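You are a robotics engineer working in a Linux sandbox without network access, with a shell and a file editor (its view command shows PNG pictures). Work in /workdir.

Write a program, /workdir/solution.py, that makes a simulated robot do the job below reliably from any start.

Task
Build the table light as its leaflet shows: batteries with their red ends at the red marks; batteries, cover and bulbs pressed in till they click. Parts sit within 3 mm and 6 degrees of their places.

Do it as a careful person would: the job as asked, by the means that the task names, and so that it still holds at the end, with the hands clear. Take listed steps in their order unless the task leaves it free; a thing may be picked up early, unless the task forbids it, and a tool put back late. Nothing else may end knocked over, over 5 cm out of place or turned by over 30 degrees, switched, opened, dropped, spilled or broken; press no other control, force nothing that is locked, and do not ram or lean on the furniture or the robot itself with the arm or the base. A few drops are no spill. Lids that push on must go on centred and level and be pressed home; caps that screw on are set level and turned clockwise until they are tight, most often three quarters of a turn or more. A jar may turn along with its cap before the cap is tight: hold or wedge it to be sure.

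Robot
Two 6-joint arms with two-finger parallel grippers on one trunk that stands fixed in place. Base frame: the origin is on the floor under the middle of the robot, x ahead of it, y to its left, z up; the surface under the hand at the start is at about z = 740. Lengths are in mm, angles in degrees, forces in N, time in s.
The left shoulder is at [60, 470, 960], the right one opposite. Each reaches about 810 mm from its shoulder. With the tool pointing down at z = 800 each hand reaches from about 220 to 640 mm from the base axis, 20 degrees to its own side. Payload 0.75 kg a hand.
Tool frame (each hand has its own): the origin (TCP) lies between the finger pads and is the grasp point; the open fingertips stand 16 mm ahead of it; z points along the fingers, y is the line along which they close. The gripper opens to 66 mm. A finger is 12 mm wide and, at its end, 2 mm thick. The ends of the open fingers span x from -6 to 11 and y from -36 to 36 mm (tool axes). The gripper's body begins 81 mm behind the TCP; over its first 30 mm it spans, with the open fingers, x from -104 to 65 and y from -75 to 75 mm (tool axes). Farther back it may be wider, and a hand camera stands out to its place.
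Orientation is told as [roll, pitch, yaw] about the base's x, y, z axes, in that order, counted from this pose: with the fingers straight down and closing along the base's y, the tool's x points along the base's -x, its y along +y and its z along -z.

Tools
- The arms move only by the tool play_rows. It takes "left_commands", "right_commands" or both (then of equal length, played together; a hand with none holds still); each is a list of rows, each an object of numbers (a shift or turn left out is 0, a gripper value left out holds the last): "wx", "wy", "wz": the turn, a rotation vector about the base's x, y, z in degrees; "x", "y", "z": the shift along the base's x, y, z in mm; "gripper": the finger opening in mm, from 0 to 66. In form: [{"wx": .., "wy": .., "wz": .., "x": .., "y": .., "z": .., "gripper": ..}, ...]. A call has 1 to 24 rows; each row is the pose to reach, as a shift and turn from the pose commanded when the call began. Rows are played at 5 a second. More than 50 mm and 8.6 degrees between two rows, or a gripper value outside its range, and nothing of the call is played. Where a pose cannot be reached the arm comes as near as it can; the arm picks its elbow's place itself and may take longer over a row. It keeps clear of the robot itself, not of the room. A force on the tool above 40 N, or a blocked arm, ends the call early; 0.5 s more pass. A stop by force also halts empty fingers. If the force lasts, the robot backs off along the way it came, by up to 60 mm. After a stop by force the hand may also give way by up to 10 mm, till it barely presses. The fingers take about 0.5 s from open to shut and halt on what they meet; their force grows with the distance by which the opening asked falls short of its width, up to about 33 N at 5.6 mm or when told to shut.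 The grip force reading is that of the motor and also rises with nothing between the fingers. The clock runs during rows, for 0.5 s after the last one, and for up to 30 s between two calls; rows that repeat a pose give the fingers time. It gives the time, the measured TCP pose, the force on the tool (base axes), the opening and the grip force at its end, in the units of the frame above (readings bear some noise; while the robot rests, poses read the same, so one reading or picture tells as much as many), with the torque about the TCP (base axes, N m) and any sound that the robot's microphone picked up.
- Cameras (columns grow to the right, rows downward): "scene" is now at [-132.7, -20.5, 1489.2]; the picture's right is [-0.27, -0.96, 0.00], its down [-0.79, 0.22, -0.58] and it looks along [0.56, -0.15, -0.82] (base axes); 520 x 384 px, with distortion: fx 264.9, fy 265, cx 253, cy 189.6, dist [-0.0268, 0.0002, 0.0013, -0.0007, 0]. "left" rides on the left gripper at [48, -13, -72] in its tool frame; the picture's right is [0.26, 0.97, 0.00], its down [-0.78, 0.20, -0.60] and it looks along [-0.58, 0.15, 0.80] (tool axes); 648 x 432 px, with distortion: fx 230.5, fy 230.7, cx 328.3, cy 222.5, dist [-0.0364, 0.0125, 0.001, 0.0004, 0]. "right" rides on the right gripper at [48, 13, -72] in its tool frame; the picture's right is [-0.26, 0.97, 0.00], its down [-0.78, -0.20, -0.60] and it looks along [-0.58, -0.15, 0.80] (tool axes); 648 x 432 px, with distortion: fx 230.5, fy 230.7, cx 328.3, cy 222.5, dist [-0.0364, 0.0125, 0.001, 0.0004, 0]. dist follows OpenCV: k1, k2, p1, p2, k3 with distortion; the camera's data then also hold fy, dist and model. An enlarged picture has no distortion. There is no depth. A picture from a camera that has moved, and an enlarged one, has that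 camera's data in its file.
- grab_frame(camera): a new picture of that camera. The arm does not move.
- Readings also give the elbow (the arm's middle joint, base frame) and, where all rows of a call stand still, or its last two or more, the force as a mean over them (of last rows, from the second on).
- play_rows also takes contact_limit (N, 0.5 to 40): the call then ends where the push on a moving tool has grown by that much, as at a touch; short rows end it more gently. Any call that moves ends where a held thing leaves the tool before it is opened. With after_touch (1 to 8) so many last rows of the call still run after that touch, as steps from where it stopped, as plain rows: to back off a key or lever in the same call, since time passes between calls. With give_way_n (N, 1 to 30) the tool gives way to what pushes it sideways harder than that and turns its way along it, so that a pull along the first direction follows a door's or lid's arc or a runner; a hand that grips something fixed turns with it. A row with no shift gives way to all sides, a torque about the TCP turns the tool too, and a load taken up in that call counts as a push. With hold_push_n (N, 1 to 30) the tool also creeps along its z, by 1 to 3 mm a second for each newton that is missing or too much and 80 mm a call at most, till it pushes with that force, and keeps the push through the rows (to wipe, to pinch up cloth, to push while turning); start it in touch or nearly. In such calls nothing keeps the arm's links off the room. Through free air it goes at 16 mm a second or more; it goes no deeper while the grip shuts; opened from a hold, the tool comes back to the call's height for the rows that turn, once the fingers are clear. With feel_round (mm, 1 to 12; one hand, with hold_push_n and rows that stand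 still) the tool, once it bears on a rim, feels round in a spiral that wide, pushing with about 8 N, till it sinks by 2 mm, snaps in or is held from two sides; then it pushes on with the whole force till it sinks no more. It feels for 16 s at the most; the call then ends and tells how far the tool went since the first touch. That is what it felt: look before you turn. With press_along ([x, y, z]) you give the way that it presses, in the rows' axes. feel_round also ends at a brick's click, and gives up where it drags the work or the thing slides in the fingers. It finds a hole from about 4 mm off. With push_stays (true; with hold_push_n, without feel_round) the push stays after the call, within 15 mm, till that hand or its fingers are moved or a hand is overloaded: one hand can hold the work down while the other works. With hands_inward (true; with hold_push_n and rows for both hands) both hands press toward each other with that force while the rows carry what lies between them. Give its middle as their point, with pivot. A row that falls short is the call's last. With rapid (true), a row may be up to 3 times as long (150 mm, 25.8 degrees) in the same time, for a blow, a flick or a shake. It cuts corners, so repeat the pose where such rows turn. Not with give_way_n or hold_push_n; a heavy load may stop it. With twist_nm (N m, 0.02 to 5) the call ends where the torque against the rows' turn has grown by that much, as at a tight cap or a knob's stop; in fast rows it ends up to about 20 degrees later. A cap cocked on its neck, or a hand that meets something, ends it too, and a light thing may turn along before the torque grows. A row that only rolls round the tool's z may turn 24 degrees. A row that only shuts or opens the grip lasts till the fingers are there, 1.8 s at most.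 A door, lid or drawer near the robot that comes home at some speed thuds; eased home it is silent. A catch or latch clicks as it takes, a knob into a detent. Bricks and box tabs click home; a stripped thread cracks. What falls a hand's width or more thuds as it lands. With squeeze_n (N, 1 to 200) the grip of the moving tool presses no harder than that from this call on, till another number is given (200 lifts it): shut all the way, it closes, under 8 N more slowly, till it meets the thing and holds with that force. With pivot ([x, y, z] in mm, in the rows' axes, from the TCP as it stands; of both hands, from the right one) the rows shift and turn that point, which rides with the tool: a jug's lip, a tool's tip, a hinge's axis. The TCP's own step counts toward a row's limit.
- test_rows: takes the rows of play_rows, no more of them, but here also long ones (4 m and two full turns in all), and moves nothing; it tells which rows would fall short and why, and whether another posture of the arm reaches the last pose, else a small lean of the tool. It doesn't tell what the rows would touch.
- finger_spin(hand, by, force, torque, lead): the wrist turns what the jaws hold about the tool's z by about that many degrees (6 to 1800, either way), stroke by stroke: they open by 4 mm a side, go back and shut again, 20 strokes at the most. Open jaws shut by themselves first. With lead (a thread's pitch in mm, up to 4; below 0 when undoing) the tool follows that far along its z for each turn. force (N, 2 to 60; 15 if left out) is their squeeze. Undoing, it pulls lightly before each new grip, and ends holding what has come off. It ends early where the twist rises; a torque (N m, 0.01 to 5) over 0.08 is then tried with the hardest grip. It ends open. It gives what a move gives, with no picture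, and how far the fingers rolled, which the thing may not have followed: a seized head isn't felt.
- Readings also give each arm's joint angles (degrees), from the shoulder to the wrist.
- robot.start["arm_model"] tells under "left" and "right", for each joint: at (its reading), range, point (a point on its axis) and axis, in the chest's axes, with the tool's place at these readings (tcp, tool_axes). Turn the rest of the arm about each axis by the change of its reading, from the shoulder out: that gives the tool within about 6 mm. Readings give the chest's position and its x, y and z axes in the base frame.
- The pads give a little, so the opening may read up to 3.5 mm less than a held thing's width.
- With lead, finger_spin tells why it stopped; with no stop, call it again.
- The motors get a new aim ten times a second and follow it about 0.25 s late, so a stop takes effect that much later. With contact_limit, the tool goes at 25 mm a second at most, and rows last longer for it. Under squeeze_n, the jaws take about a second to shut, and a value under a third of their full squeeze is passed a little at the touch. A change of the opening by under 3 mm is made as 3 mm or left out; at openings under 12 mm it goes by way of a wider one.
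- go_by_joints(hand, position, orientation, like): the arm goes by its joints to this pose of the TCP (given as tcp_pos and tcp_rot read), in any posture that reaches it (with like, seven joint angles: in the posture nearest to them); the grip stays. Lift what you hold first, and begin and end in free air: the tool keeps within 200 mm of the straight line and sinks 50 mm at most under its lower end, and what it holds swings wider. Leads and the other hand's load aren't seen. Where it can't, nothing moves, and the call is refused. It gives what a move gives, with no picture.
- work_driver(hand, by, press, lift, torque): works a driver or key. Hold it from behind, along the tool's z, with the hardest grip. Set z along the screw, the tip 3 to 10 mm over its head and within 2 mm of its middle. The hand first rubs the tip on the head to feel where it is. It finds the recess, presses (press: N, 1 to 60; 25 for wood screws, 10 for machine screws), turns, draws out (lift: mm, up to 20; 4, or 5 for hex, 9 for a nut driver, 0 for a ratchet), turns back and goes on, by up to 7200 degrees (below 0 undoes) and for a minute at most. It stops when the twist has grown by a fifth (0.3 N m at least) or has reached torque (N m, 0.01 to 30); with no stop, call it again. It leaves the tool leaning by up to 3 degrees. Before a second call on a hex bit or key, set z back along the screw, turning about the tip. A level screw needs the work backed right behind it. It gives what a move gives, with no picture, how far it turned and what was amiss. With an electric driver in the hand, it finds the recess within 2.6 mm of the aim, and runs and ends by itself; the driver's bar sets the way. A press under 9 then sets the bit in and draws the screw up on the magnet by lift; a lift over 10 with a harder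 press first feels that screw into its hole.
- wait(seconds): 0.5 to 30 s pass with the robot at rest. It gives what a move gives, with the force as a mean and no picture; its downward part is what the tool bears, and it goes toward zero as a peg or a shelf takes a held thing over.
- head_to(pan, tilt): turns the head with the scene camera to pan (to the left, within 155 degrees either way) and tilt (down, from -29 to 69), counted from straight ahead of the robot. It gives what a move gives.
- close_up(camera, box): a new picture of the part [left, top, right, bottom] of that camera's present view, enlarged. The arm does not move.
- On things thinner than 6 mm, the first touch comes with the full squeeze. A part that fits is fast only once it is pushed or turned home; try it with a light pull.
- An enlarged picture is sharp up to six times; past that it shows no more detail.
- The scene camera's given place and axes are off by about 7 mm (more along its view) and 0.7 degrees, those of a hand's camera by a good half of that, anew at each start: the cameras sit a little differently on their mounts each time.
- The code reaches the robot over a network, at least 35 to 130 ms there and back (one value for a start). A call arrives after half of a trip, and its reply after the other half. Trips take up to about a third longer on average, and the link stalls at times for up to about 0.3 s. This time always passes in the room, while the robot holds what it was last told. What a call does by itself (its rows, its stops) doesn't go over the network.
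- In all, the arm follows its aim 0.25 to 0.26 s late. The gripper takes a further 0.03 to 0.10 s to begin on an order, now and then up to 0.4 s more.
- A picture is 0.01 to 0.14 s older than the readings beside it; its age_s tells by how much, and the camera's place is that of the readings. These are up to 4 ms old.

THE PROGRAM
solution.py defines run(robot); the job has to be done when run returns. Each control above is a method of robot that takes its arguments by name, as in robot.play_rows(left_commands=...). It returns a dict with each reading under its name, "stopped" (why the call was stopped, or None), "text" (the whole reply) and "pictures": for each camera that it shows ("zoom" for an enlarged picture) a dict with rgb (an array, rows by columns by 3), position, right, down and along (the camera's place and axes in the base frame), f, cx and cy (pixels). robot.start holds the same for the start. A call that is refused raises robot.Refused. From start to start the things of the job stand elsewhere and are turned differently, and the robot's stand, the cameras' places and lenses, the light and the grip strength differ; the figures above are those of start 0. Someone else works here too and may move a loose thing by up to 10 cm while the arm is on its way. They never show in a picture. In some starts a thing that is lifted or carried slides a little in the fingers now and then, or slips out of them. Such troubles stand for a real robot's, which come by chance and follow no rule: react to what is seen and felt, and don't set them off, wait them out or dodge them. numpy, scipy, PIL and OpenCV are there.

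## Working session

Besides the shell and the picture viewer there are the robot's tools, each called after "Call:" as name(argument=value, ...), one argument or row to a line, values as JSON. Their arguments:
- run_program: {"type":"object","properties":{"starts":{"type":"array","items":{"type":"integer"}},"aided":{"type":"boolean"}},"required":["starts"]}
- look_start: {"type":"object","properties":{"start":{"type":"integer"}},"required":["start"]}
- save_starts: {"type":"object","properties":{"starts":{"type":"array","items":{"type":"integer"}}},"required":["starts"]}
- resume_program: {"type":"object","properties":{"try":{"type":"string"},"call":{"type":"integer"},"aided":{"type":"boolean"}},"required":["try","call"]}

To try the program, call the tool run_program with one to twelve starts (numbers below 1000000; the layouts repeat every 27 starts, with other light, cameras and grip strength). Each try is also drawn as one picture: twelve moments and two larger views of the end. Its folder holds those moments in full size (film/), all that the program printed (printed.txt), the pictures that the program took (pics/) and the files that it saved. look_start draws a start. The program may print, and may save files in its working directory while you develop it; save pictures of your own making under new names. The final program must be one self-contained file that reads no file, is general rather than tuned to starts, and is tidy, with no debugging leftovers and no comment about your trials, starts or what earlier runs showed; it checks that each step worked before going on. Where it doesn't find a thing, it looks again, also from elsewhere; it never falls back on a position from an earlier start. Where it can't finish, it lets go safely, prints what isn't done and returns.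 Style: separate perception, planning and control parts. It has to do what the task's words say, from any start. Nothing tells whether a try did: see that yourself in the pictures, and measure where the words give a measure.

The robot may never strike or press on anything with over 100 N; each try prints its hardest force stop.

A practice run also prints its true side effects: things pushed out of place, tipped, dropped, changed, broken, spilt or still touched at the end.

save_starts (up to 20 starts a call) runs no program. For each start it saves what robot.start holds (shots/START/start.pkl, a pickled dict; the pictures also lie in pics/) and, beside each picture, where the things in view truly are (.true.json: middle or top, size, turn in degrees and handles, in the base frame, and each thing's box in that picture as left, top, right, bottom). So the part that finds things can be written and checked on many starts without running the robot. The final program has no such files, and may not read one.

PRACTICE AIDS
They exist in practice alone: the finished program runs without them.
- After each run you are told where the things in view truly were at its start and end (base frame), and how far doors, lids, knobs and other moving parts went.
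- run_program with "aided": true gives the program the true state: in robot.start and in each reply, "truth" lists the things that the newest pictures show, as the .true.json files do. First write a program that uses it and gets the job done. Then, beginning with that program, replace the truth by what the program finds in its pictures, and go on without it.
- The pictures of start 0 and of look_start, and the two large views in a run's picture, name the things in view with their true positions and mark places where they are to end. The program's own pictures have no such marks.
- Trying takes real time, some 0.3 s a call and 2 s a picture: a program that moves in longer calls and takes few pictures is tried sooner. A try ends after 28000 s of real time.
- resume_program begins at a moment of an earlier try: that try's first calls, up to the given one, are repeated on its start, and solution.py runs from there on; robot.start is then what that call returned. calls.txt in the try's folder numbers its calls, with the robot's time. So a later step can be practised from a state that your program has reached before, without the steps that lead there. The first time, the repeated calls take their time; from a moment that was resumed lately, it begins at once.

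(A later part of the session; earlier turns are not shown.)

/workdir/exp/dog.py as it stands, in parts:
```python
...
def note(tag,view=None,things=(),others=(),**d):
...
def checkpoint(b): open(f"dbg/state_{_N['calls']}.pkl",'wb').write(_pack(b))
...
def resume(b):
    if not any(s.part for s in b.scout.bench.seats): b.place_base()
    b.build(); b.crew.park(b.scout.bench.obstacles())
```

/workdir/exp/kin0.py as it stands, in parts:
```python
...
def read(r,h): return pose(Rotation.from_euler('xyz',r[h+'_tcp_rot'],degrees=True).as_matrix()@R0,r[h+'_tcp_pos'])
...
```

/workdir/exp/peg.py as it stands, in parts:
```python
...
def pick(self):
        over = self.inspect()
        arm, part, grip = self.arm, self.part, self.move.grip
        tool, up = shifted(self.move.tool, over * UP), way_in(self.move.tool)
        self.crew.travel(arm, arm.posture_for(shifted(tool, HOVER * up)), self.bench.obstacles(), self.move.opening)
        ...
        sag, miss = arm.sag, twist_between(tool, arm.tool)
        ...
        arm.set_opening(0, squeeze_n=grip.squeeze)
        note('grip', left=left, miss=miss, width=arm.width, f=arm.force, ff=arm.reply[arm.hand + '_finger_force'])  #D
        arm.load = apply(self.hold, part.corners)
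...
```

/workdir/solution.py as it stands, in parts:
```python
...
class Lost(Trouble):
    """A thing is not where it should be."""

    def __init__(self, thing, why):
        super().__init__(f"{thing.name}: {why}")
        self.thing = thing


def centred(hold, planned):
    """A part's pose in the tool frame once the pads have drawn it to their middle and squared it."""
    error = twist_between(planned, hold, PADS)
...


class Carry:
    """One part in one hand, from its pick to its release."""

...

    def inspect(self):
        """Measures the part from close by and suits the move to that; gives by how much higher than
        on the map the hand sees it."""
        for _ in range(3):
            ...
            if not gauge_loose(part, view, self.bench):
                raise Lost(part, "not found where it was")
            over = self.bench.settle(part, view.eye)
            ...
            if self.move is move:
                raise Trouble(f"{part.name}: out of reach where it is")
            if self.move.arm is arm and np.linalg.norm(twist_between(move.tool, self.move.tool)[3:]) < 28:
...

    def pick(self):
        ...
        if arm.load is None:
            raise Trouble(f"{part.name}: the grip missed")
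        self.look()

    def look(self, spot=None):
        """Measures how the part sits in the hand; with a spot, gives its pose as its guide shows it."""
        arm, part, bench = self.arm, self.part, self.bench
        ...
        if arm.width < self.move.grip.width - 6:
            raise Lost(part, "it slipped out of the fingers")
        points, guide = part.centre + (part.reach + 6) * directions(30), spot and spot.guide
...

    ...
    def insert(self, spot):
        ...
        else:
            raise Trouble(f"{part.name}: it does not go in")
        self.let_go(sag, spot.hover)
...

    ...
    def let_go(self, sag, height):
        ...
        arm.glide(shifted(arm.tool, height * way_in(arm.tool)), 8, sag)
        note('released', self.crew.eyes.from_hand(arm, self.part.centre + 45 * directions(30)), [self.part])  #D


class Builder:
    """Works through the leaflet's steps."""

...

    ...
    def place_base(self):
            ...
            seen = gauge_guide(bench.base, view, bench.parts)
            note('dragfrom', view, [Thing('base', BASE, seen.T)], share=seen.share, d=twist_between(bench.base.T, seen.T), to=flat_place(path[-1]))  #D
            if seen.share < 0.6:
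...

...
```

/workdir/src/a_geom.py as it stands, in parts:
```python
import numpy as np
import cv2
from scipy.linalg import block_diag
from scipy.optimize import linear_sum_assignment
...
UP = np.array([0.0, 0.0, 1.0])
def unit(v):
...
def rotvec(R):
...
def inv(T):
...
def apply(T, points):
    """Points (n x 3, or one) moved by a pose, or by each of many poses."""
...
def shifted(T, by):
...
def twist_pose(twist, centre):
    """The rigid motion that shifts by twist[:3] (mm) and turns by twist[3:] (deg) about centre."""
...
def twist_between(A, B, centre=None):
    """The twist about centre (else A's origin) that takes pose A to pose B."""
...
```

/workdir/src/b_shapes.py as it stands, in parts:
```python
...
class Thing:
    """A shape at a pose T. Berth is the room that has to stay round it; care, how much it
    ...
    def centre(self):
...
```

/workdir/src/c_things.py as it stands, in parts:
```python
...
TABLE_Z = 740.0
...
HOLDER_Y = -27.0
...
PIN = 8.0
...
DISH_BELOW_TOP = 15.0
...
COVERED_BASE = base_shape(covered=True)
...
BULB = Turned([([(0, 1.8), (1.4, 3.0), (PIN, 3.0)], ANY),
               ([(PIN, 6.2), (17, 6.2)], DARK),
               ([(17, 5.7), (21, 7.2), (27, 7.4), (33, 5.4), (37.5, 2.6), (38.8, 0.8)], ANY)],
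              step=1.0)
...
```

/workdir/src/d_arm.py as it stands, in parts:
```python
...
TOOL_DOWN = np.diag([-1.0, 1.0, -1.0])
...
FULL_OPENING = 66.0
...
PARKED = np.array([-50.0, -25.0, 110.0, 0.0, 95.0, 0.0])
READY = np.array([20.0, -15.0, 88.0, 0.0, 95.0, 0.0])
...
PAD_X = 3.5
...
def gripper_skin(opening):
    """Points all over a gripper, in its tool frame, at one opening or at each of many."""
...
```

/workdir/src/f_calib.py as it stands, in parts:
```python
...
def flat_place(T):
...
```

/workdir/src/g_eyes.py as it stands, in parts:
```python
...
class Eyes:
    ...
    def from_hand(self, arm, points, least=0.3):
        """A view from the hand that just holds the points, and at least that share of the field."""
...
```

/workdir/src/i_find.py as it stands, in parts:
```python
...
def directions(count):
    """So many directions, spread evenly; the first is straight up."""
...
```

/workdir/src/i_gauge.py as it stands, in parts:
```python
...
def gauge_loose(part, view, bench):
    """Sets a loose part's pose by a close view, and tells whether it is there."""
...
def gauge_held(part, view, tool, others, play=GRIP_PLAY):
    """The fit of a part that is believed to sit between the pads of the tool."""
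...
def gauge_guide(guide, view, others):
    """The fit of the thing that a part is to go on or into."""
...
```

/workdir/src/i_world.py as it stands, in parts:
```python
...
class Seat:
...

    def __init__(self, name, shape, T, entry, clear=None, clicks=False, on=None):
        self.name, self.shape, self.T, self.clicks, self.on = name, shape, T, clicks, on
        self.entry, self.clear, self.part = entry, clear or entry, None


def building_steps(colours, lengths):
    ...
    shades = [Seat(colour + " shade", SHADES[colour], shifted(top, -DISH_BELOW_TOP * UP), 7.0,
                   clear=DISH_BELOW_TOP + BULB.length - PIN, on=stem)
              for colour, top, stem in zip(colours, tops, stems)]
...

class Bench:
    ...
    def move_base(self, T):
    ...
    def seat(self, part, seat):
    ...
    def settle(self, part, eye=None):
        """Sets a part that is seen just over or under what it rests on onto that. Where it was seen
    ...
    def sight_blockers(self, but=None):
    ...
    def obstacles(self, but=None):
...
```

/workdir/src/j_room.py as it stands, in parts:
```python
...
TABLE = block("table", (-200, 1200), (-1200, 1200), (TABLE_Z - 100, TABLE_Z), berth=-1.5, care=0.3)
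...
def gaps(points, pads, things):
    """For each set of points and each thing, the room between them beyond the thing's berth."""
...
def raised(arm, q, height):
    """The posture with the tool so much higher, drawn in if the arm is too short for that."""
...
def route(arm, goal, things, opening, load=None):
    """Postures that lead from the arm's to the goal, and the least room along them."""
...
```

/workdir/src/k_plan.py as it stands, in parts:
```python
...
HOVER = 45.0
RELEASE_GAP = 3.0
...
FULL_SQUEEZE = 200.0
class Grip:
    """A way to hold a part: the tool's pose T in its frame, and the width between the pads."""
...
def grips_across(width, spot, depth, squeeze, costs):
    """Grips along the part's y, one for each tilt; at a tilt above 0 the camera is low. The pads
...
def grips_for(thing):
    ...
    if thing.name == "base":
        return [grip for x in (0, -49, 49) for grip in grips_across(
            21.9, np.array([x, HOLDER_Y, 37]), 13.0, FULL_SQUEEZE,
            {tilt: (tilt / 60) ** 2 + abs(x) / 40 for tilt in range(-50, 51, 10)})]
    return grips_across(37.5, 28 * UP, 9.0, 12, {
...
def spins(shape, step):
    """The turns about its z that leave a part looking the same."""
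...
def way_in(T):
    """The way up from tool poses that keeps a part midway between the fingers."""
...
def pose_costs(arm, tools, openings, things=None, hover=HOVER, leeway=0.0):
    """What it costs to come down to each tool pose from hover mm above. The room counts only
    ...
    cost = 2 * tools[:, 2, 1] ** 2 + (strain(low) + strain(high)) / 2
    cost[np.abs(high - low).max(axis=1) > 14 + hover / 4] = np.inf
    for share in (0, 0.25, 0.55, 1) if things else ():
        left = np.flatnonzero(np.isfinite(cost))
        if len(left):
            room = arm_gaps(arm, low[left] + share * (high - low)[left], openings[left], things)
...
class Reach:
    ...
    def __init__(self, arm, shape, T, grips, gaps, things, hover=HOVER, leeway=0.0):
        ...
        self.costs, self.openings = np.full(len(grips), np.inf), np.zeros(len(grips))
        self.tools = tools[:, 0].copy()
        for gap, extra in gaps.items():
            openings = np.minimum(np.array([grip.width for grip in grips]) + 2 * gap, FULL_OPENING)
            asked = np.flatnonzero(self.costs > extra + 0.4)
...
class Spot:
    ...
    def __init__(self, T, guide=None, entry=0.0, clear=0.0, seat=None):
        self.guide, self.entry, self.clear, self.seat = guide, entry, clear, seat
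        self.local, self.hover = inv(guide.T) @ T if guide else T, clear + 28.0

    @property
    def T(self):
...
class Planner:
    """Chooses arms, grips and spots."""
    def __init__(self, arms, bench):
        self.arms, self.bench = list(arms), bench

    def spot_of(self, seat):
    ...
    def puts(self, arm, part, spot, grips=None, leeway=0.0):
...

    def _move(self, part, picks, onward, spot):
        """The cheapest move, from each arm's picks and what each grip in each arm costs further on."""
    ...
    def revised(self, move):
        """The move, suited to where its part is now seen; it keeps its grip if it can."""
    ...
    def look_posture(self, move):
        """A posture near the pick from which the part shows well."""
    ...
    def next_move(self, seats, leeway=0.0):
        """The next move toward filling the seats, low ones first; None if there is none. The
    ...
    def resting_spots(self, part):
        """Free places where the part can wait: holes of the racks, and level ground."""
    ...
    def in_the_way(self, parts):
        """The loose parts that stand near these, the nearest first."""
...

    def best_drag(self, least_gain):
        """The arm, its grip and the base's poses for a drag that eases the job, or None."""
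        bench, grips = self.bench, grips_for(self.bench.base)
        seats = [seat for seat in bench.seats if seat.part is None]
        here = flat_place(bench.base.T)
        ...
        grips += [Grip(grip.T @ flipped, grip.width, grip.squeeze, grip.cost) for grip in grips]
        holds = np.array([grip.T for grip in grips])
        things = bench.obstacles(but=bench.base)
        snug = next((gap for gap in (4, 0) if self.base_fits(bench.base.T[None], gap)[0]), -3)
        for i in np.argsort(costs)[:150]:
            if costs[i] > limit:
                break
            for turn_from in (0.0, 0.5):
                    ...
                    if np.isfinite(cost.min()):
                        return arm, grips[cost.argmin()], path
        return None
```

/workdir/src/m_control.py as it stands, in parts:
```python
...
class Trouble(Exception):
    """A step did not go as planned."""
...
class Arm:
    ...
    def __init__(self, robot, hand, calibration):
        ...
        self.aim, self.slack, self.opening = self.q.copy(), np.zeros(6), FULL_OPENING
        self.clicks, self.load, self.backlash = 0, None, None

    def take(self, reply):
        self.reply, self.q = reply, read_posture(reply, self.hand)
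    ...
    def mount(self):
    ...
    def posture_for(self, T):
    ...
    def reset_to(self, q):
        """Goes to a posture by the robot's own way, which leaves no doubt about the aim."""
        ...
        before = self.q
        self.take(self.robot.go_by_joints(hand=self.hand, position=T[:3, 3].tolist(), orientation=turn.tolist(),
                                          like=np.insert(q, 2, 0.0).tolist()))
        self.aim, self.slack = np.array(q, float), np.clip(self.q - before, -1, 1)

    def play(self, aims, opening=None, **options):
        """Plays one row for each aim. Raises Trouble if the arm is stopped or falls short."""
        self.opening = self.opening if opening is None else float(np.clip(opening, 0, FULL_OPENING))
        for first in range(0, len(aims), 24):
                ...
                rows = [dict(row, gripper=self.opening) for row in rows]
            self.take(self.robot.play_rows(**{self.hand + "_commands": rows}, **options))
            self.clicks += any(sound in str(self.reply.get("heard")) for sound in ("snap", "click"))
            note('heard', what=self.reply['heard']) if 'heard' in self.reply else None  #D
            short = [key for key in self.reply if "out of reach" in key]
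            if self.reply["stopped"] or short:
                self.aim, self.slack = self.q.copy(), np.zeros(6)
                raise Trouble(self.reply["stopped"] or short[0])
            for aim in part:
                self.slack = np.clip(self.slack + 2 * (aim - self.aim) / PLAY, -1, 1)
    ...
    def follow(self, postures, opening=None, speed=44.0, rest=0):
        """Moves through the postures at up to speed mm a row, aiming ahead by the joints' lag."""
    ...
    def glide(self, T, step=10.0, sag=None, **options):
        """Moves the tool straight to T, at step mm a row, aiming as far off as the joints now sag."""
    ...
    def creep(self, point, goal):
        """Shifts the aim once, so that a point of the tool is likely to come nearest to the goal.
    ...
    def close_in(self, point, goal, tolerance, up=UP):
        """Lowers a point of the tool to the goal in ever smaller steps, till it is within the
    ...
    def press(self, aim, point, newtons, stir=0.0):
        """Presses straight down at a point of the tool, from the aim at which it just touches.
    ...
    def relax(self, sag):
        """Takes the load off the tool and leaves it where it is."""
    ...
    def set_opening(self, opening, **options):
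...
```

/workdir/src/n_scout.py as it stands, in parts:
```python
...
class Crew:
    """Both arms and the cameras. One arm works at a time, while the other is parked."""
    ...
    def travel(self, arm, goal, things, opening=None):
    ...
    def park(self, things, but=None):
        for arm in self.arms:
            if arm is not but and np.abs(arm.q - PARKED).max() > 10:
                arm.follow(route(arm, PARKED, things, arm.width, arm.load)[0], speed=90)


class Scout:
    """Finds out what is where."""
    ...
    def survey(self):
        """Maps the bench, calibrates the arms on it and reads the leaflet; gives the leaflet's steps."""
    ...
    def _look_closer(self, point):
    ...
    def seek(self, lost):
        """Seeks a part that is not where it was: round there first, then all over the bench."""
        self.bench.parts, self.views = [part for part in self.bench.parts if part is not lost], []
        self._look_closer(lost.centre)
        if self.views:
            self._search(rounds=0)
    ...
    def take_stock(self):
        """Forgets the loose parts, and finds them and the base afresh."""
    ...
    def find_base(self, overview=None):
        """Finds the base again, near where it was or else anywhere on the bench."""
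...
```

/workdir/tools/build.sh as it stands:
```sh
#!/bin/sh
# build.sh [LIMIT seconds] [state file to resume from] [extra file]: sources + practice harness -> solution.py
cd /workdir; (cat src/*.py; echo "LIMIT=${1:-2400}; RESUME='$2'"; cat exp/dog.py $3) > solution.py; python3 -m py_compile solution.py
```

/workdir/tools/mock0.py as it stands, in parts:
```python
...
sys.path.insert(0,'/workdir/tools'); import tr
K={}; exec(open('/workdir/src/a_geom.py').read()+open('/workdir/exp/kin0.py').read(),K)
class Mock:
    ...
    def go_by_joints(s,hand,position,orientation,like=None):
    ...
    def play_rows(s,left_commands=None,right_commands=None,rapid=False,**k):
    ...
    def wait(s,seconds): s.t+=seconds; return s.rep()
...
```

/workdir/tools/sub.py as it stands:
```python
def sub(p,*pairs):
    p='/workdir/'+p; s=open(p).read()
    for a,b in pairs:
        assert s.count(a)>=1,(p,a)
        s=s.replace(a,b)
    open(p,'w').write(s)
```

```bash
cd /workdir; cat > src/o_build.py <<'E'


# ======================================================================================
# Control, part 3: picking parts up and putting them in place
# ======================================================================================

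PADS = np.array([PAD_X, 0.0, 10.0])
ENTERING_PUSHES = ((3.0, 0.0), (7.0, 0.0), (5.0, 3.0))  # newtons, and mm of stirring
SEATING_PUSHES = (3.0, 9.0, 16.0)
CLICK_PUSHES = (5.0, 11.0, 17.0, 23.0, 28.0)
# Where a part is aimed in each attempt, in mm along the camera's sight and across it.
AIMS = [(0, 0), (0, 0), (1.3, 0), (-1.3, 0), (0, 1.3), (0, -1.3)]


class Lost(Trouble):
    """A thing is not where it should be."""

    def __init__(self, thing, why):
        super().__init__(f"{thing.name}: {why}")
        self.thing = thing


def centred(hold, planned):
    """A part's pose in the tool frame once the pads have drawn it to their middle and squared it."""
    error = twist_between(planned, hold, PADS)
    return twist_pose(error * [1, 0, 1, 0.3, 1, 0.3], PADS) @ planned


def take_hold(arm, tool, grip, opening):
    """Lowers the open hand from above to the tool pose and grips. Gives the joints' sag, and
    leaves the hand open and above again if that fails."""
    up = way_in(tool)
    arm.glide(shifted(tool, 28 * up), opening=opening)
    sag = arm.sag
    blocked = arm.close_in(PADS, apply(tool, PADS), 1.1, up) > 3.5
    if not blocked:
        arm.set_opening(0, squeeze_n=grip.squeeze)
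    note('grip', miss=twist_between(tool, arm.tool), width=arm.width, f=arm.force, ff=arm.reply[arm.hand + '_finger_force'])  #D
    if blocked or not grip.width - 5 < arm.width < grip.width + 3:
        arm.misses.append(tool)
        arm.set_opening(opening, squeeze_n=FULL_SQUEEZE)
        arm.glide(shifted(tool, HOVER * up), 9, sag)
        raise Trouble("the fingers met something on the way down" if blocked else "the grip missed")
    return sag


class Carry:
    """One part in one hand, from its pick to its release."""

    def __init__(self, crew, planner, move):
        self.crew, self.planner, self.bench, self.move = crew, planner, planner.bench, move
        self.part, self.arm, self.hold = move.part, move.arm, None

    @property
    def holding(self):
        return self.arm.load is not None and self.arm.width > self.move.grip.width - 6

    @property
    def grip(self):
        """The grip as it has turned out."""
        return Grip(inv(self.hold), self.move.grip.width, self.move.grip.squeeze, 0.0)

    def inspect(self):
        """Measures the part from close by and suits the move to that; gives by how much higher than
        on the map the hand sees it."""
        for _ in range(3):
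            move, part = self.move, self.part
            self.arm = arm = move.arm
            self.crew.travel(arm, self.planner.look_posture(move), self.bench.obstacles(), FULL_OPENING)
            view = self.crew.eyes.from_hand(arm, part.centre + (part.reach + 14) * directions(30))
            T0 = part.T  #D
            if not gauge_loose(part, view, self.bench):
                raise Lost(part, "not found where it was")
            over = self.bench.settle(part, view.eye)
            self.move = self.planner.revised(move) or move
            note('inspect', d=twist_between(T0, part.T, part.centre), over=over, grip=rotvec(TOOL_DOWN @ self.move.grip.T[:3, :3]), w=self.move.grip.width, open=self.move.opening, cost=self.move.cost)  #D
            if self.move is move:
                raise Trouble(f"{part.name}: out of reach where it is")
            if self.move.arm is arm and np.linalg.norm(twist_between(move.tool, self.move.tool)[3:]) < 28:
                break
        self.arm = self.move.arm
        return over

    def pick(self):
        over = self.inspect()
        arm, part, move = self.arm, self.part, self.move
        tool, up = shifted(move.tool, over * UP), way_in(move.tool)
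        self.crew.travel(arm, arm.posture_for(shifted(tool, HOVER * up)), self.bench.obstacles(), move.opening)
        sag = take_hold(arm, tool, move.grip, move.opening)
        self.hold = centred(inv(arm.tool) @ shifted(part.T, over * UP), inv(move.grip.T))
        arm.load = apply(self.hold, part.corners)
        arm.glide(shifted(arm.tool, HOVER * up), 9, sag)
        self.look()

    def look(self, spot=None):
        """Measures how the part sits in the hand; with a spot, gives its pose as its guide shows it."""
        arm, part, bench = self.arm, self.part, self.bench
        part.T = arm.tool @ self.hold
        if not self.holding:
            raise Lost(part, "it slipped out of the fingers")
        points, guide = part.centre + (part.reach + 6) * directions(30), spot and spot.guide
        if guide:
            points = np.vstack([points, spot.T[:3, 3] + 32 * directions(20)])
        view = self.crew.eyes.from_hand(arm, points, 0.55 if guide in (bench.base, bench.tray) else 0.3)
        fit = gauge_held(part, view, arm.tool, bench.sight_blockers(but=part))
        note('held', view, [Thing(part.name, part.shape, fit.T)], share=fit.share, n=fit.count, d=twist_between(self.hold, inv(arm.tool) @ fit.T, PADS), w=arm.width)  #D
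        if fit.share > 0.45:
            self.hold = inv(arm.tool) @ fit.T
        part.T, arm.load = arm.tool @ self.hold, apply(self.hold, part.corners)
        if spot:
            return self.sight(spot, view) if guide else like(part.shape, spot.T, part.T)

    def sight(self, spot, view):
        """The pose of the spot as the view shows its guide. The map of the base follows that."""
        bench, guide = self.bench, spot.guide
        seen = gauge_guide(guide, view, bench.sight_blockers(but=guide))
        note('guide', view, [Thing(guide.name, guide.shape, seen.T), self.part], bench.sight_blockers(but=guide), share=seen.share, n=seen.count, d=twist_between(guide.T, seen.T, spot.T[:3, 3]))  #D
        if seen.share < 0.5 or seen.count < 20:
            raise Lost(guide, "not found where it was")
        target = like(self.part.shape, seen.T @ spot.local, self.part.T)
        if guide is bench.base:
            bench.move_base(seen.T)
        elif spot.seat:
            bench.move_base(shifted(bench.base.T, apply(seen.T, guide.middle) - guide.centre))
        return target

    def put(self, spot):
        target = self.bring_over(spot)
        if spot.guide:
            self.insert(spot, target)
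        else:
            self.lay_down(spot, target)

    def bring_over(self, spot):
        """Carries the part to above the spot, anew if either turns out to have shifted."""
        arm, part = self.arm, self.part
        for _ in range(3):
            tool = self.planner.put_pose(arm, part, spot, self.grip)
            if tool is None:
                raise Trouble(f"{part.name}: it cannot be put there as it sits in the fingers")
            self.crew.travel(arm, arm.posture_for(shifted(tool, spot.hover * UP)), self.bench.obstacles(but=part))
            target = self.look(spot)
            if np.linalg.norm(twist_between(tool, target @ inv(self.hold))) < 14:
                return target
        raise Trouble(f"{part.name}: it keeps shifting")

    @property
    def lead(self):
        """The point of the part that has to find its way in, in the tool frame."""
        upright = isinstance(self.part.shape, Turned) and abs(self.part.T[2, 2]) > 0.9
        return apply(self.hold, np.zeros(3) if upright else self.part.middle)

    def goal(self, target, height):
        """Where the lead is when the part is so high over the target."""
        return apply(target @ inv(self.hold), self.lead) + height * UP

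    def height_over(self, target):
        return (apply(self.arm.tool, self.lead) - self.goal(target, 0))[2]

    def line_up(self, spot, target):
        """Turns the part as it has to be on its way down to just over the spot; gives the target
        as it is seen from there."""
        arm, part = self.arm, self.part
        arm.glide(shifted(target, (spot.clear + 13) * UP) @ inv(self.hold))
        target = self.look(spot)
        for height in (9, 6):
            target = like(part.shape, target, arm.tool @ self.hold)
            if np.linalg.norm(twist_between(arm.tool @ self.hold, target)[3:]) > min(1.5, 55 / part.reach):
                arm.glide(shifted(target, (spot.clear + height) * UP) @ inv(self.hold))
        return target

    def insert(self, spot, target):
        arm, part = self.arm, self.part
        for along, across in AIMS:
            target = self.line_up(spot, target)
            sight = unit((target[:3, 3] - apply(arm.tool, arm.mount[:3, 3])) * [1, 1, 0])
            target, sag = shifted(target, along * sight + across * np.cross(UP, sight)), arm.sag
            arm.close_in(self.lead, self.goal(target, spot.entry + 2), spot.tolerance)
            note('lined', miss=twist_between(target, arm.tool @ self.hold), f=arm.force, q=arm.q)  #D
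            clicked = self.enter(spot, target) and self.press_home(spot, target, sag)
            arm.relax(sag)
            target = self.look(spot)
            high = self.height_over(target)
            note('seated', off=twist_between(target, part.T), high=high, f=arm.force, clicked=clicked)  #D
            if clicked or high < (1.0 if spot.clicks else 2.0):
                break
            arm.glide(shifted(arm.tool, (spot.hover - high) * UP), 7, sag)
            target = self.look(spot)
        else:
            arm.misses.append(target @ inv(self.hold))
            raise Trouble(f"{part.name}: it does not go in")
        self.let_go(sag, spot.hover)
        part.T = like(part.shape, spot.T, part.T)
        self.confirm(spot, clicked)

    def enter(self, spot, target):
        """Sets the part on its guide with a light push; tells whether it has gone in."""
        arm, self.heard = self.arm, self.arm.clicks
        arm.creep(self.lead, self.goal(target, spot.entry - 2))
        touch = arm.aim
        for newtons, stir in ENTERING_PUSHES:
            arm.press(touch, self.lead, newtons, stir)
            note('enter', N=newtons, miss=twist_between(target, arm.tool @ self.hold), f=arm.force, click=arm.clicks - self.heard)  #D
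            if self.height_over(target) < spot.entry - 4:
                return True
        return False

    def press_home(self, spot, target, sag):
        """Presses a part that has entered its guide down to its seat; tells whether it clicked."""
        arm = self.arm
        arm.glide(shifted(arm.tool, -self.height_over(target) * UP), 4, sag)
        note('down', miss=twist_between(target, arm.tool @ self.hold), f=arm.force, click=arm.clicks - self.heard)  #D
        touch = arm.aim
        for newtons in CLICK_PUSHES if spot.clicks else SEATING_PUSHES:
            if arm.clicks > self.heard:
                break
            try:
                arm.press(touch, self.lead, newtons)
            except Trouble:
                break
            note('press', N=newtons, miss=twist_between(target, arm.tool @ self.hold), f=arm.force, click=arm.clicks - self.heard, w=arm.width)  #D
            if not spot.clicks and self.height_over(target) < 0.8:
                break
        return arm.clicks > self.heard

    def lay_down(self, spot, target):
        arm, part = self.arm, self.part
        arm.glide(shifted(target, 12 * UP) @ inv(self.hold))
        sag = arm.sag
        arm.close_in(self.lead, self.goal(target, 0), 3.0)
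        arm.press(arm.aim, self.lead, 2.0)
        arm.relax(sag)
        part.T = arm.tool @ self.hold
        self.bench.settle(part)
        self.let_go(sag, spot.hover)

    def let_go(self, sag, height):
        arm = self.arm
        arm.set_opening(self.move.grip.width + 2 * RELEASE_GAP, squeeze_n=FULL_SQUEEZE)
        arm.load = None
        arm.glide(shifted(arm.tool, height * way_in(arm.tool)), 8, sag)

    def confirm(self, spot, clicked):
        """Looks whether the part has stayed where it was put, and enters it in its seat if so."""
        part, bench = self.part, self.bench
        view = self.crew.eyes.from_hand(self.arm, part.centre + (part.reach + 25) * directions(30), 0.5)
        if not clicked:
            target = self.sight(spot, view)
            if not gauge_loose(part, view, bench):
                raise Lost(part, "it did not stay where it was put")
            off = twist_between(like(part.shape, target, part.T), part.T)
            note('stayed', off=off)  #D
            if np.linalg.norm(off[:3]) > 4.5 or np.linalg.norm(off[3:]) > 7:
                raise Trouble(f"{part.name}: it sits askew")
            part.T = like(part.shape, spot.T, part.T)
        note('released', view, [part])  #D
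        if spot.seat:
            bench.seat(part, spot.seat)


# ======================================================================================
# Control, part 4: the job
# ======================================================================================

class Builder:
    """Works through the leaflet's steps."""

    def __init__(self, robot):
        self.crew = Crew(robot)
        self.scout = Scout(self.crew)
        self.steps, self.planner, self.bench = [], None, None

    def prepare(self):
        self.steps = self.scout.survey()
        self.bench = self.scout.bench
        self.planner = Planner(self.crew.arms, self.bench)

    def build(self):
        for step in self.steps:
            for _ in range(5 * len(step) + 8):
                seats = [seat for seat in step if seat.part is None]
                if not seats:
                    break
                checkpoint(self)  #D
                self.work_on(seats)
            else:
                raise Trouble("too many attempts")

    def work_on(self, seats):
        """Makes one move toward filling the seats, or recovers from its failure."""
        carry = Carry(self.crew, self.planner, self.choose(seats))
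        move = carry.move  #D
        note('MOVE', part=move.part.name, at=move.part.centre.round(), arm=move.arm.hand, cost=move.cost, to=move.spot.T[:3, 3].round(), seat=bool(move.spot.seat))  #D
        try:
            carry.pick()
        except Trouble as trouble:
            if not carry.holding:
                return self.recover(carry, trouble)
        self.deliver(carry)

    def choose(self, seats):
        """The next move; where there is none, the bench is looked over and rearranged for one."""
        planner = self.planner
        self.place_base()
        for looks_left in (2, 1, 0):
            parts = [part for part in self.bench.loose if any(part.shape is seat.shape for seat in seats)]
            move = (planner.next_move(seats) or planner.next_move(seats, leeway=2.5)
                    or next(filter(None, map(planner.clearing_move, planner.in_the_way(parts))), None))
            if move:
                return move
            if looks_left:
                self.scout.take_stock()
                self.place_base()
        raise Trouble(f"no way is found to bring a {seats[0].name} to its place")

    def deliver(self, carry):
        """Puts a held part where it is to go, or else where it can wait."""
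        spot, searches = carry.move.spot, 2
        for _ in range(6):
            try:
                return carry.put(spot)
            except Trouble as trouble:
                if not carry.holding:
                    return self.recover(carry, trouble)
                print(trouble)
                note('TROUBLE', why=str(trouble))  #D
                self.crew.back_off(carry.arm)
                if isinstance(trouble, Lost) and spot.seat and searches:
                    searches -= 1
                    self.scout.find_base()
                    spot = self.planner.spot_of(spot.seat)
                else:
                    spot = self.planner.rest_for(carry.arm, carry.part, carry.grip, but=spot) or spot
        raise Trouble(f"{carry.part.name}: it cannot be put down")

    def recover(self, carry, trouble):
        """Frees the empty hand, and finds out what has become of its part."""
        print(trouble)
        note('TROUBLE', why=str(trouble))  #D
        arm = carry.arm
        dropped, arm.load = arm.load is not None, None
        if dropped:
            carry.part.T = arm.tool @ carry.hold
        self.crew.back_off(arm)
        if dropped or getattr(trouble, "thing", None) is carry.part:
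            self.scout.seek(carry.part)
        elif isinstance(trouble, Lost):
            self.scout.take_stock()

    def place_base(self):
        """Draws the base to where the arms can work on it, unless it has been found fit there."""
        for _ in range(4):
            if self.planner.base_is_settled():
                return
            plan = self.planner.best_drag(least_gain=4.0)
            if plan:
                try:
                    self.drag(*plan)
                except Trouble as trouble:
                    print(trouble)
                    note('TROUBLE', why=str(trouble))  #D
                    plan[0].set_opening(plan[1].width + 10)
                    self.crew.back_off(plan[0])
                self.scout.find_base()

    def drag(self, arm, grip, path):
        crew, bench, opening = self.crew, self.bench, grip.width + 10
        crew.travel(arm, arm.posture_for(shifted(path[0] @ grip.T, HOVER * UP)), bench.obstacles(), FULL_OPENING)
        view = crew.eyes.from_hand(arm, apply(bench.base.T, bench.base.corners), 0.55)
        seen = gauge_guide(bench.base, view, bench.parts)
        note('dragfrom', view, [Thing('base', bench.base.shape, seen.T)], share=seen.share, d=twist_between(bench.base.T, seen.T), at=flat_place(path[0]), to=flat_place(path[-1]))  #D
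        if seen.share < 0.6:
            raise Lost(bench.base, "not found where it was")
        sag = take_hold(arm, seen.T @ grip.T, grip, opening)
        level = shifted(path, (seen.T[2, 3] - TABLE_Z) * UP) @ grip.T
        arm.follow(list(arm.posture_for(level[2::2])), speed=18)
        note('dragged', off=twist_between(level[-1], arm.tool), f=arm.force, w=arm.width)  #D
        arm.relax(sag)
        bench.move_base(arm.tool @ inv(grip.T))
        arm.set_opening(opening)
        arm.glide(shifted(arm.tool, HOVER * UP), 9, sag)

    def finish(self):
        """Lets go of what is still held, clears the hands and tells what is not done."""
        if self.bench:
            for arm in self.crew.arms:
                try:
                    self.crew.retire(arm, self.bench)
                except Trouble as trouble:
                    print(f"The {arm.hand} hand could not be parked: {trouble}")
        open_seats = [seat.name for step in self.steps for seat in step if seat.part is None]
        if not self.steps or open_seats:
            print("Not done:", ", ".join(open_seats) or "the whole light")
        else:
            print("The light is built.")


def run(robot):
    builder = Builder(robot)
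    try:
        builder.prepare()
        builder.build()
    except Trouble as trouble:
        print("Stopped:", trouble)
    builder.finish()
E
cat > /tmp/e2.py <<'E'
exec(open('tools/sub.py').read())
sub('src/m_control.py',
('''        self.clicks, self.load, self.backlash = 0, None, None
''','''        self.clicks, self.load, self.backlash = 0, None, None
        self.misses, self.astray = [], False  # tool poses at which work failed; whether the aim is in doubt
'''),
('''        self.take(self.robot.go_by_joints(hand=self.hand, position=T[:3, 3].tolist(), orientation=turn.tolist(),
                                          like=np.insert(q, 2, 0.0).tolist()))
        self.aim, self.slack = np.array(q, float), np.clip(self.q - before, -1, 1)
''','''        self.call("go_by_joints", hand=self.hand, position=T[:3, 3].tolist(), orientation=turn.tolist(),
                  like=np.insert(q, 2, 0.0).tolist())
        self.aim, self.slack, self.astray = np.array(q, float), np.clip(self.q - before, -1, 1), False

    def call(self, control, **arguments):
        """Has the robot move. Raises Trouble if it refuses, is stopped or falls short."""
        try:
            self.take(getattr(self.robot, control)(**arguments))
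        except self.robot.Refused as refusal:
            raise Trouble(f"the {self.hand} arm refused: {refusal}") from None
        self.clicks += any(sound in str(self.reply.get("heard")) for sound in ("snap", "click"))
        note('heard', what=self.reply['heard']) if 'heard' in self.reply else None  #D
        fault = self.reply["stopped"] or next((key for key in self.reply if "out of reach" in key), None)
        if fault:
            self.aim, self.slack, self.astray = self.q.copy(), np.zeros(6), True
            raise Trouble(f"the {self.hand} arm stopped: {fault}")
'''),
('''        """Plays one row for each aim. Raises Trouble if the arm is stopped or falls short."""
''','''        """Plays one row for each aim."""
'''),
('''            self.take(self.robot.play_rows(**{self.hand + "_commands": rows}, **options))
            self.clicks += any(sound in str(self.reply.get("heard")) for sound in ("snap", "click"))
            note('heard', what=self.reply['heard']) if 'heard' in self.reply else None  #D
            short = [key for key in self.reply if "out of reach" in key]
            if self.reply["stopped"] or short:
                self.aim, self.slack = self.q.copy(), np.zeros(6)
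                raise Trouble(self.reply["stopped"] or short[0])
''','''            self.call("play_rows", **{self.hand + "_commands": rows}, **options)
'''))
sub('src/n_scout.py',
('''            if arm is not but and np.abs(arm.q - PARKED).max() > 10:
                arm.follow(route(arm, PARKED, things, arm.width, arm.load)[0], speed=90)
''','''            goal, speed = (PARKED, 90) if arm.load is None else (READY, 44)
            if arm is not but and np.abs(arm.q - goal).max() > 10:
                arm.follow(route(arm, goal, things, arm.width, arm.load)[0], speed=speed)

    def back_off(self, arm):
        """After a stop, lifts the hand clear and makes sure of its aim again."""
        for _ in range(3):
            if arm.astray:
                with suppress(Trouble):
                    arm.follow([raised(arm, arm.q, np.clip(TABLE_Z + 190 - arm.tool[2, 3], 25, 110))], speed=20)
                    arm.reset_to(raised(arm, arm.q, 8))

    def retire(self, arm, bench):
        """Parks an arm for good; what it still holds is set down on its mat first."""
        self.back_off(arm)
        if arm.load is not None:
            mat = bench.tray if arm.hand == "left" else bench.mat
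            load = apply(arm.tool, arm.load)
            above = shifted(arm.tool, apply(mat.T, (-90, -115, 60)) - (*load.mean(axis=0)[:2], load[:, 2].min()))
            self.travel(arm, arm.posture_for(above), bench.obstacles())
            arm.glide(shifted(above, -50 * UP), 8)
            arm.set_opening(FULL_OPENING)
            arm.load = None
        self.park(bench.obstacles(), but=next(other for other in self.arms if other is not arm))
'''))
sub('src/a_geom.py',('import numpy as np\nimport cv2\n','from contextlib import suppress\n\nimport cv2\nimport numpy as np\n'))
sub('src/i_world.py',
('''    def __init__(self, name, shape, T, entry, clear=None, clicks=False, on=None):
        self.name, self.shape, self.T, self.clicks, self.on = name, shape, T, clicks, on
        self.entry, self.clear, self.part = entry, clear or entry, None
''','''    def __init__(self, name, shape, T, entry, clear=None, clicks=False, on=None, tolerance=0.45):
        self.name, self.shape, self.T, self.clicks, self.on = name, shape, T, clicks, on
        self.entry, self.clear, self.tolerance, self.part = entry, clear or entry, tolerance, None
'''),
('''clear=DISH_BELOW_TOP + BULB.length - PIN, on=stem)''','''clear=DISH_BELOW_TOP + BULB.length - PIN, on=stem, tolerance=0.9)'''))
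sub('src/k_plan.py',
('''    cost[np.abs(high - low).max(axis=1) > 14 + hover / 4] = np.inf
''','''    cost[np.abs(high - low).max(axis=1) > 14 + hover / 4] = np.inf
    for miss in arm.misses:
        cost += np.exp(-(((tools - miss)[:, :3] / (0.5, 0.5, 0.5, 25)) ** 2).sum(axis=(1, 2)))
'''),
('''        self.tools = tools[:, 0].copy()
''','''        self.tools = tools[:, 0].copy()
        things = [*things, Thing("itself", shape, T, berth=-0.5, care=0.0)]
'''),
('''        self.local, self.hover = inv(guide.T) @ T if guide else T, clear + 28.0
''','''        self.local, self.hover = inv(guide.T) @ T if guide else T, clear + 28.0
        self.clicks, self.tolerance = (seat.clicks, seat.tolerance) if seat else (False, 0.5)
'''),
('''        self.arms, self.bench = list(arms), bench
''','''        self.arms, self.bench, self.base_weighed = list(arms), bench, None
'''),
('''    def _move(self, part''','''    def put_pose(self, arm, part, spot, grip):
        """The tool's pose for putting a held part on the spot, or None."""
        for leeway in (0, 2, 4):
            reach = self.puts(arm, part, spot, [grip], leeway)
            if np.isfinite(reach.costs[0]):
                return reach.tools[0]
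        return None

    def rest_for(self, arm, part, grip, but):
        """The nearest other spot where a held part can wait, or None."""
        rests = [rest for rest in self.resting_spots(part) if np.linalg.norm(rest.T - but.T) > 30]
        holds = spins(part.shape, 30) @ grip.T
        rests.sort(key=lambda rest: pose_costs(arm, rest.T @ holds, 0.0).min() - (rest.guide is not None)
                   + np.linalg.norm(rest.T[:3, 3] - part.centre) / 300)
        return next((rest for rest in rests[:25] if self.put_pose(arm, part, rest, grip) is not None), None)

    def _move(self, part'''),
('''    def best_drag(self, least_gain):
        """The arm, its grip and the base's poses for a drag that eases the job, or None."""
        bench, grips = self.bench, grips_for(self.bench.base)
''','''    def base_is_settled(self):
        """Whether the base is still about where no drag was found to be of use."""
        return self.base_weighed is not None and np.linalg.norm(twist_between(self.base_weighed, self.bench.base.T)) < 35

    def best_drag(self, least_gain):
        """The arm, its grip and the base's poses for a drag that eases the job, or None."""
        bench, grips = self.bench, grips_for(self.bench.base)
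'''),
('''        holds = np.array([grip.T for grip in grips])
        things = bench.obstacles(but=bench.base)
''','''        riders = [part for part in bench.parts if part not in bench.loose and part.name != "cover"]
        skins = apply(bench.base.T @ np.array([grip.T for grip in grips]), gripper_skin(grips[0].width + 10))
        room = gaps(skins, np.zeros(skins.shape[1]), [TABLE, *riders]).min(axis=1)
        grips = [grip for grip, gap in zip(grips, room) if gap > 1.5]
        holds = np.array([grip.T for grip in grips])
        things = [thing for thing in bench.obstacles(but=bench.base) if thing not in riders and thing.name != "cover"]
        things += [part for part in bench.loose if part.name == "cover"]
'''),
('''            if costs[i] > limit:
''','''            if costs[i] > limit or not grips:
'''),
('''                        return arm, grips[cost.argmin()], path
        return None
''','''                        return arm, grips[cost.argmin()], path
        self.base_weighed = bench.base.T
        return None
'''),
('''        return [grip for x in (0, -49, 49) for grip in grips_across(
            21.9, np.array([x, HOLDER_Y, 37]), 13.0, FULL_SQUEEZE,
''','''        width, height = (29.0, 41) if thing.shape is COVERED_BASE else (21.9, 37)
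        return [grip for x in (0, -49, 49) for grip in grips_across(
            width, np.array([x, HOLDER_Y, height]), 13.0, FULL_SQUEEZE,
'''))
sub('exp/dog.py',('''    if not any(s.part for s in b.scout.bench.seats): b.place_base()
    b.build(); b.crew.park(b.scout.bench.obstacles())''','''    if not hasattr(b,'bench'):
        b.bench=b.scout.bench; b.planner.base_weighed=None
        for a in b.crew.arms: a.misses=[]; a.astray=False
        for s in b.bench.seats: s.tolerance=.9 if 'shade' in s.name else .45
    try: b.build()
    except Trouble as t: print('Stopped',t)
    b.finish()'''))
E
python3 /tmp/e2.py; sed -i 's/^        riders = \[part for part in bench.parts if part not in bench.loose and part.name != "cover"\]/        riders = [part for part in bench.parts if part not in bench.loose]/; s/\[TABLE, \*riders\]/[TABLE] + [part for part in riders if part.name != "cover"]/; s/ if thing not in riders and thing.name != "cover"\]/ if thing not in riders]/; /things += \[part for part in bench.loose if part.name == "cover"\]/d' src/k_plan.py; grep -n riders src/k_plan.py; cat tools/plansim.py tools/ps.sh; ls /tmp/bench*.pkl
```

```text
368:        riders = [part for part in bench.parts if part not in bench.loose]
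370:        room = gaps(skins, np.zeros(skins.shape[1]), [TABLE] + [part for part in riders if part.name != "cover"]).min(axis=1)
373:        things = [thing for thing in bench.obstacles(but=bench.base) if thing not in riders]
"""kinematic walk through the whole job on saved benches"""
exec(open('/workdir/tools/lib.py').read())
class A:
    def __init__(s,h): s.hand,s.offsets,s.q=h,np.zeros(6),READY
    def tool_at(s,q): return forward(s.hand,q)
    def posture_for(s,T): return inverse(s.hand,T)
def bench(s):
    b=pickle.load(open(f'/tmp/bench{s}.pkl','rb'))
    for t in b.parts+[b.base,b.tray,b.mat,b.leaflet]: t.berth,t.care=CAUTION.get(t.name,(.6,.5))
    for p in b.parts:
        c=apply(p.T,p.corners); g=(c[:,2]-b.floor(c)).min()
        if abs(g)<3.5: p.T=shifted(p.T,-g*UP)
    for p in b.parts: p.shape={'battery':BATTERY,'bulb':BULB,'cover':COVER}.get(p.name) or (STEMS[p.shape.length] if p.name=='stem' else SHADES[p.name.split()[0]])
    return b
def why(P,p,free):
    b=P.bench; g=grips_for(p); th=b.obstacles(but=p); o=f'\n      {p.name} {p.centre.round()} axis {p.T[:3,2].round(2)} '
    for a in P.arms:
        tools=levelled(p.shape,p.T)@spins(p.shape,10)@np.array([x.T for x in g])[:,None]; k=np.isfinite(pose_costs(a,tools,0.))
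        pt=np.isfinite(np.min([P.puts(a,p,P.spot_of(x)).costs for x in free if x.shape is p.shape],axis=0))
        if k.any():
            w=np.array([x.width+3 for x in g])[np.nonzero(k)[0]]
            room=np.min([arm_gaps(a,a.posture_for(shifted(tools[k],h*way_in(tools[k]))),w,th) for h in(0,11,25,45)],axis=0); i=room.min(axis=1).argmax()
            o+=f"{a.hand}: ik{k.sum()} {th[room[i].argmin()].name} {room[i].min():.1f} pick {np.flatnonzero(np.isfinite(P.picks(a,p).costs))}"
        o+=f" {a.hand[0]}put {pt.sum()}; "
    return o+f'rest {len(P.resting_spots(p))}\n   '
for s in map(int,sys.argv[1:] if __name__=='__main__' else ()):
    b=bench(s); steps=building_steps(list(SHADES),[60.,80.,100.,80.,60.]); b.seats=sum(steps,[]); P=Planner([A(h) for h in SIDE],b); t0=time.time()
    out=[f'{s}: {flat_place(b.base.T).round()} c{P.base_cost(b.base.T[None],b.seats)[0]:.0f}']
    for k in range(3):
        d=P.best_drag(2.5)
        if not d: break
        b.move_base(d[2][-1]); out.append(f'drag {d[0].hand[0]} {flat_place(b.base.T).round()} c{P.base_cost(b.base.T[None],b.seats)[0]:.0f}')
    for step in steps:
        for n in range(16):
            free=[x for x in step if not x.part and not(x.on and not x.on.part)]; parts=[p for p in b.loose if any(x.shape is p.shape for x in free)]
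            if not parts: break
            m=P.next_move(free) or P.next_move(free,2.5); tag=''
            if not m and n<len(step)+5: m=next((x for x in map(P.clearing_move,P.in_the_way(parts)) if x),None); tag='CLEAR'
            if not m: out.append('!!'+''.join(why(P,p,free) for p in parts)); break
            if not m.spot.seat and not tag: tag='>'
            if tag or m.cost>3 or os.environ.get('ALL'): out.append(f'{tag}{m.part.name[:3]}{m.arm.hand[0].upper()}{m.cost:.1f}'+'e'*int(abs(m.grip.T[2,1])>.9)+'h'*(not m.spot.seat and m.spot.guide is not None))
            m.part.T=m.spot.T
            if m.spot.seat: m.spot.seat.part=m.part
    print(' '.join(out),f'{time.time()-t0:.0f}s',flush=True)
#!/bin/bash
# plansim on many starts, two at a time
cd /workdir; printf '%s\n' "$@" | timeout 570 xargs -P2 -I{} sh -c 'OMP_NUM_THREADS=1 python3 tools/plansim.py {} > /tmp/ps{}.txt 2>&1'; for s in "$@"; do cat /tmp/ps$s.txt | grep -v '^ *$'; done
/tmp/bench0.pkl
/tmp/bench1.pkl
/tmp/bench10.pkl
/tmp/bench11.pkl
/tmp/bench13.pkl
/tmp/bench2.pkl
/tmp/bench3.pkl
/tmp/bench4.pkl
/tmp/bench5.pkl
/tmp/bench6.pkl
/tmp/bench7.pkl
/tmp/bench8.pkl
/tmp/bench9.pkl
```

```bash
cd /workdir; sed -i 's/def __init__(s,h): s.hand,s.offsets,s.q=h,np.zeros(6),READY/def __init__(s,h): s.hand,s.offsets,s.q,s.misses=h,np.zeros(6),READY,[]/' tools/plansim.py
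cat > /tmp/e3.py <<'E'
exec(open('tools/sub.py').read())
sub('src/n_scout.py',('''        self._look_closer(lost.centre)
''','''        self._look_closer(np.r_[lost.centre[:2], TABLE_Z + 15])
'''))
E
python3 /tmp/e3.py; tools/ps.sh 8 6; tools/build.sh 2400 /workdir/runs/019_start8/dbg/state_222.pkl && echo ok
```

```text
8: [ 358.   16. -163.] c1 43s
6: [ 356.   32. -162.] c2 >steL5.3h bulL3.9 bulL3.7 44s
ok
```

Call:
resume_program(
  try="019_start8",
  call=222,
  aided=true,
)

```text
start 8: the program ran to its end; ended at 1114 s after 677 calls; force stops 0; side effects: none; picture: runs/024_start8/film.png
truly, at the start (base frame, mm): table light base middle [356.0, 19.0, 761.0], turned -162.0 degrees; short stem middle [247.0, 172.0, 770.0], turned -43.0 degrees; red shade middle [224.0, -147.0, 764.0], turned -179.0 degrees; medium stem middle [432.0, 217.0, 765.0], turned -106.0 degrees; yellow shade middle [530.0, -211.0, 768.0], turned 111.0 degrees; tall stem middle [245.0, 407.0, 798.0], turned -180.0 degrees; green shade middle [404.0, -300.0, 768.0], turned 44.0 degrees; medium stem middle [221.0, 244.0, 780.0], turned 131.0 degrees; purple shade middle [474.0, -284.0, 768.0], turned -79.0 degrees; short stem middle [506.0, 298.0, 778.0], turned 163.0 degrees; blue shade middle [482.0, -117.0, 768.0], turned 89.0 degrees; push-in bulb middle [397.0, 431.0, 755.0], turned -102.0 degrees; push-in bulb middle [307.0, 171.0, 747.0], turned 174.0 degrees; push-in bulb middle [399.0, 318.0, 755.0], turned -131.0 degrees; push-in bulb middle [533.0, 345.0, 755.0], turned -5.0 degrees; battery middle [599.0, 331.0, 747.0], turned 108.0 degrees
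truly, at the end (base frame, mm): table light base middle [355.0, 23.0, 761.0], turned -162.0 degrees; short stem middle [459.0, 27.0, 782.0], turned 99.0 degrees; red shade middle [224.0, -147.0, 764.0], turned -179.0 degrees; medium stem middle [317.0, -19.0, 792.0], turned 139.0 degrees; yellow shade middle [530.0, -211.0, 768.0], turned 111.0 degrees; tall stem middle [364.0, -4.0, 802.0], turned 90.0 degrees; green shade middle [404.0, -300.0, 768.0], turned 44.0 degrees; medium stem middle [412.0, 11.0, 792.0], turned -63.0 degrees; purple shade middle [474.0, -284.0, 768.0], turned -79.0 degrees; short stem middle [269.0, -35.0, 782.0], turned -22.0 degrees; blue shade middle [482.0, -117.0, 768.0], turned 89.0 degrees; push-in bulb middle [312.0, 191.0, 755.0], turned -110.0 degrees; push-in bulb middle [399.0, 430.0, 755.0], turned -104.0 degrees; push-in bulb middle [306.0, 170.0, 747.0], turned -122.0 degrees; push-in bulb middle [402.0, 318.0, 755.0], turned -132.0 degrees; push-in bulb middle [476.0, 330.0, 755.0], turned -24.0 degrees
stem: not found where it was
stem: not found where it was
bulb: it does not go in
bulb: it does not go in
bulb: it does not go in
stem: not found where it was
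Stopped the base cannot be found
Not done: bulb, bulb, bulb, bulb, bulb, red shade, yellow shade, green shade, purple shade, blue shade
```

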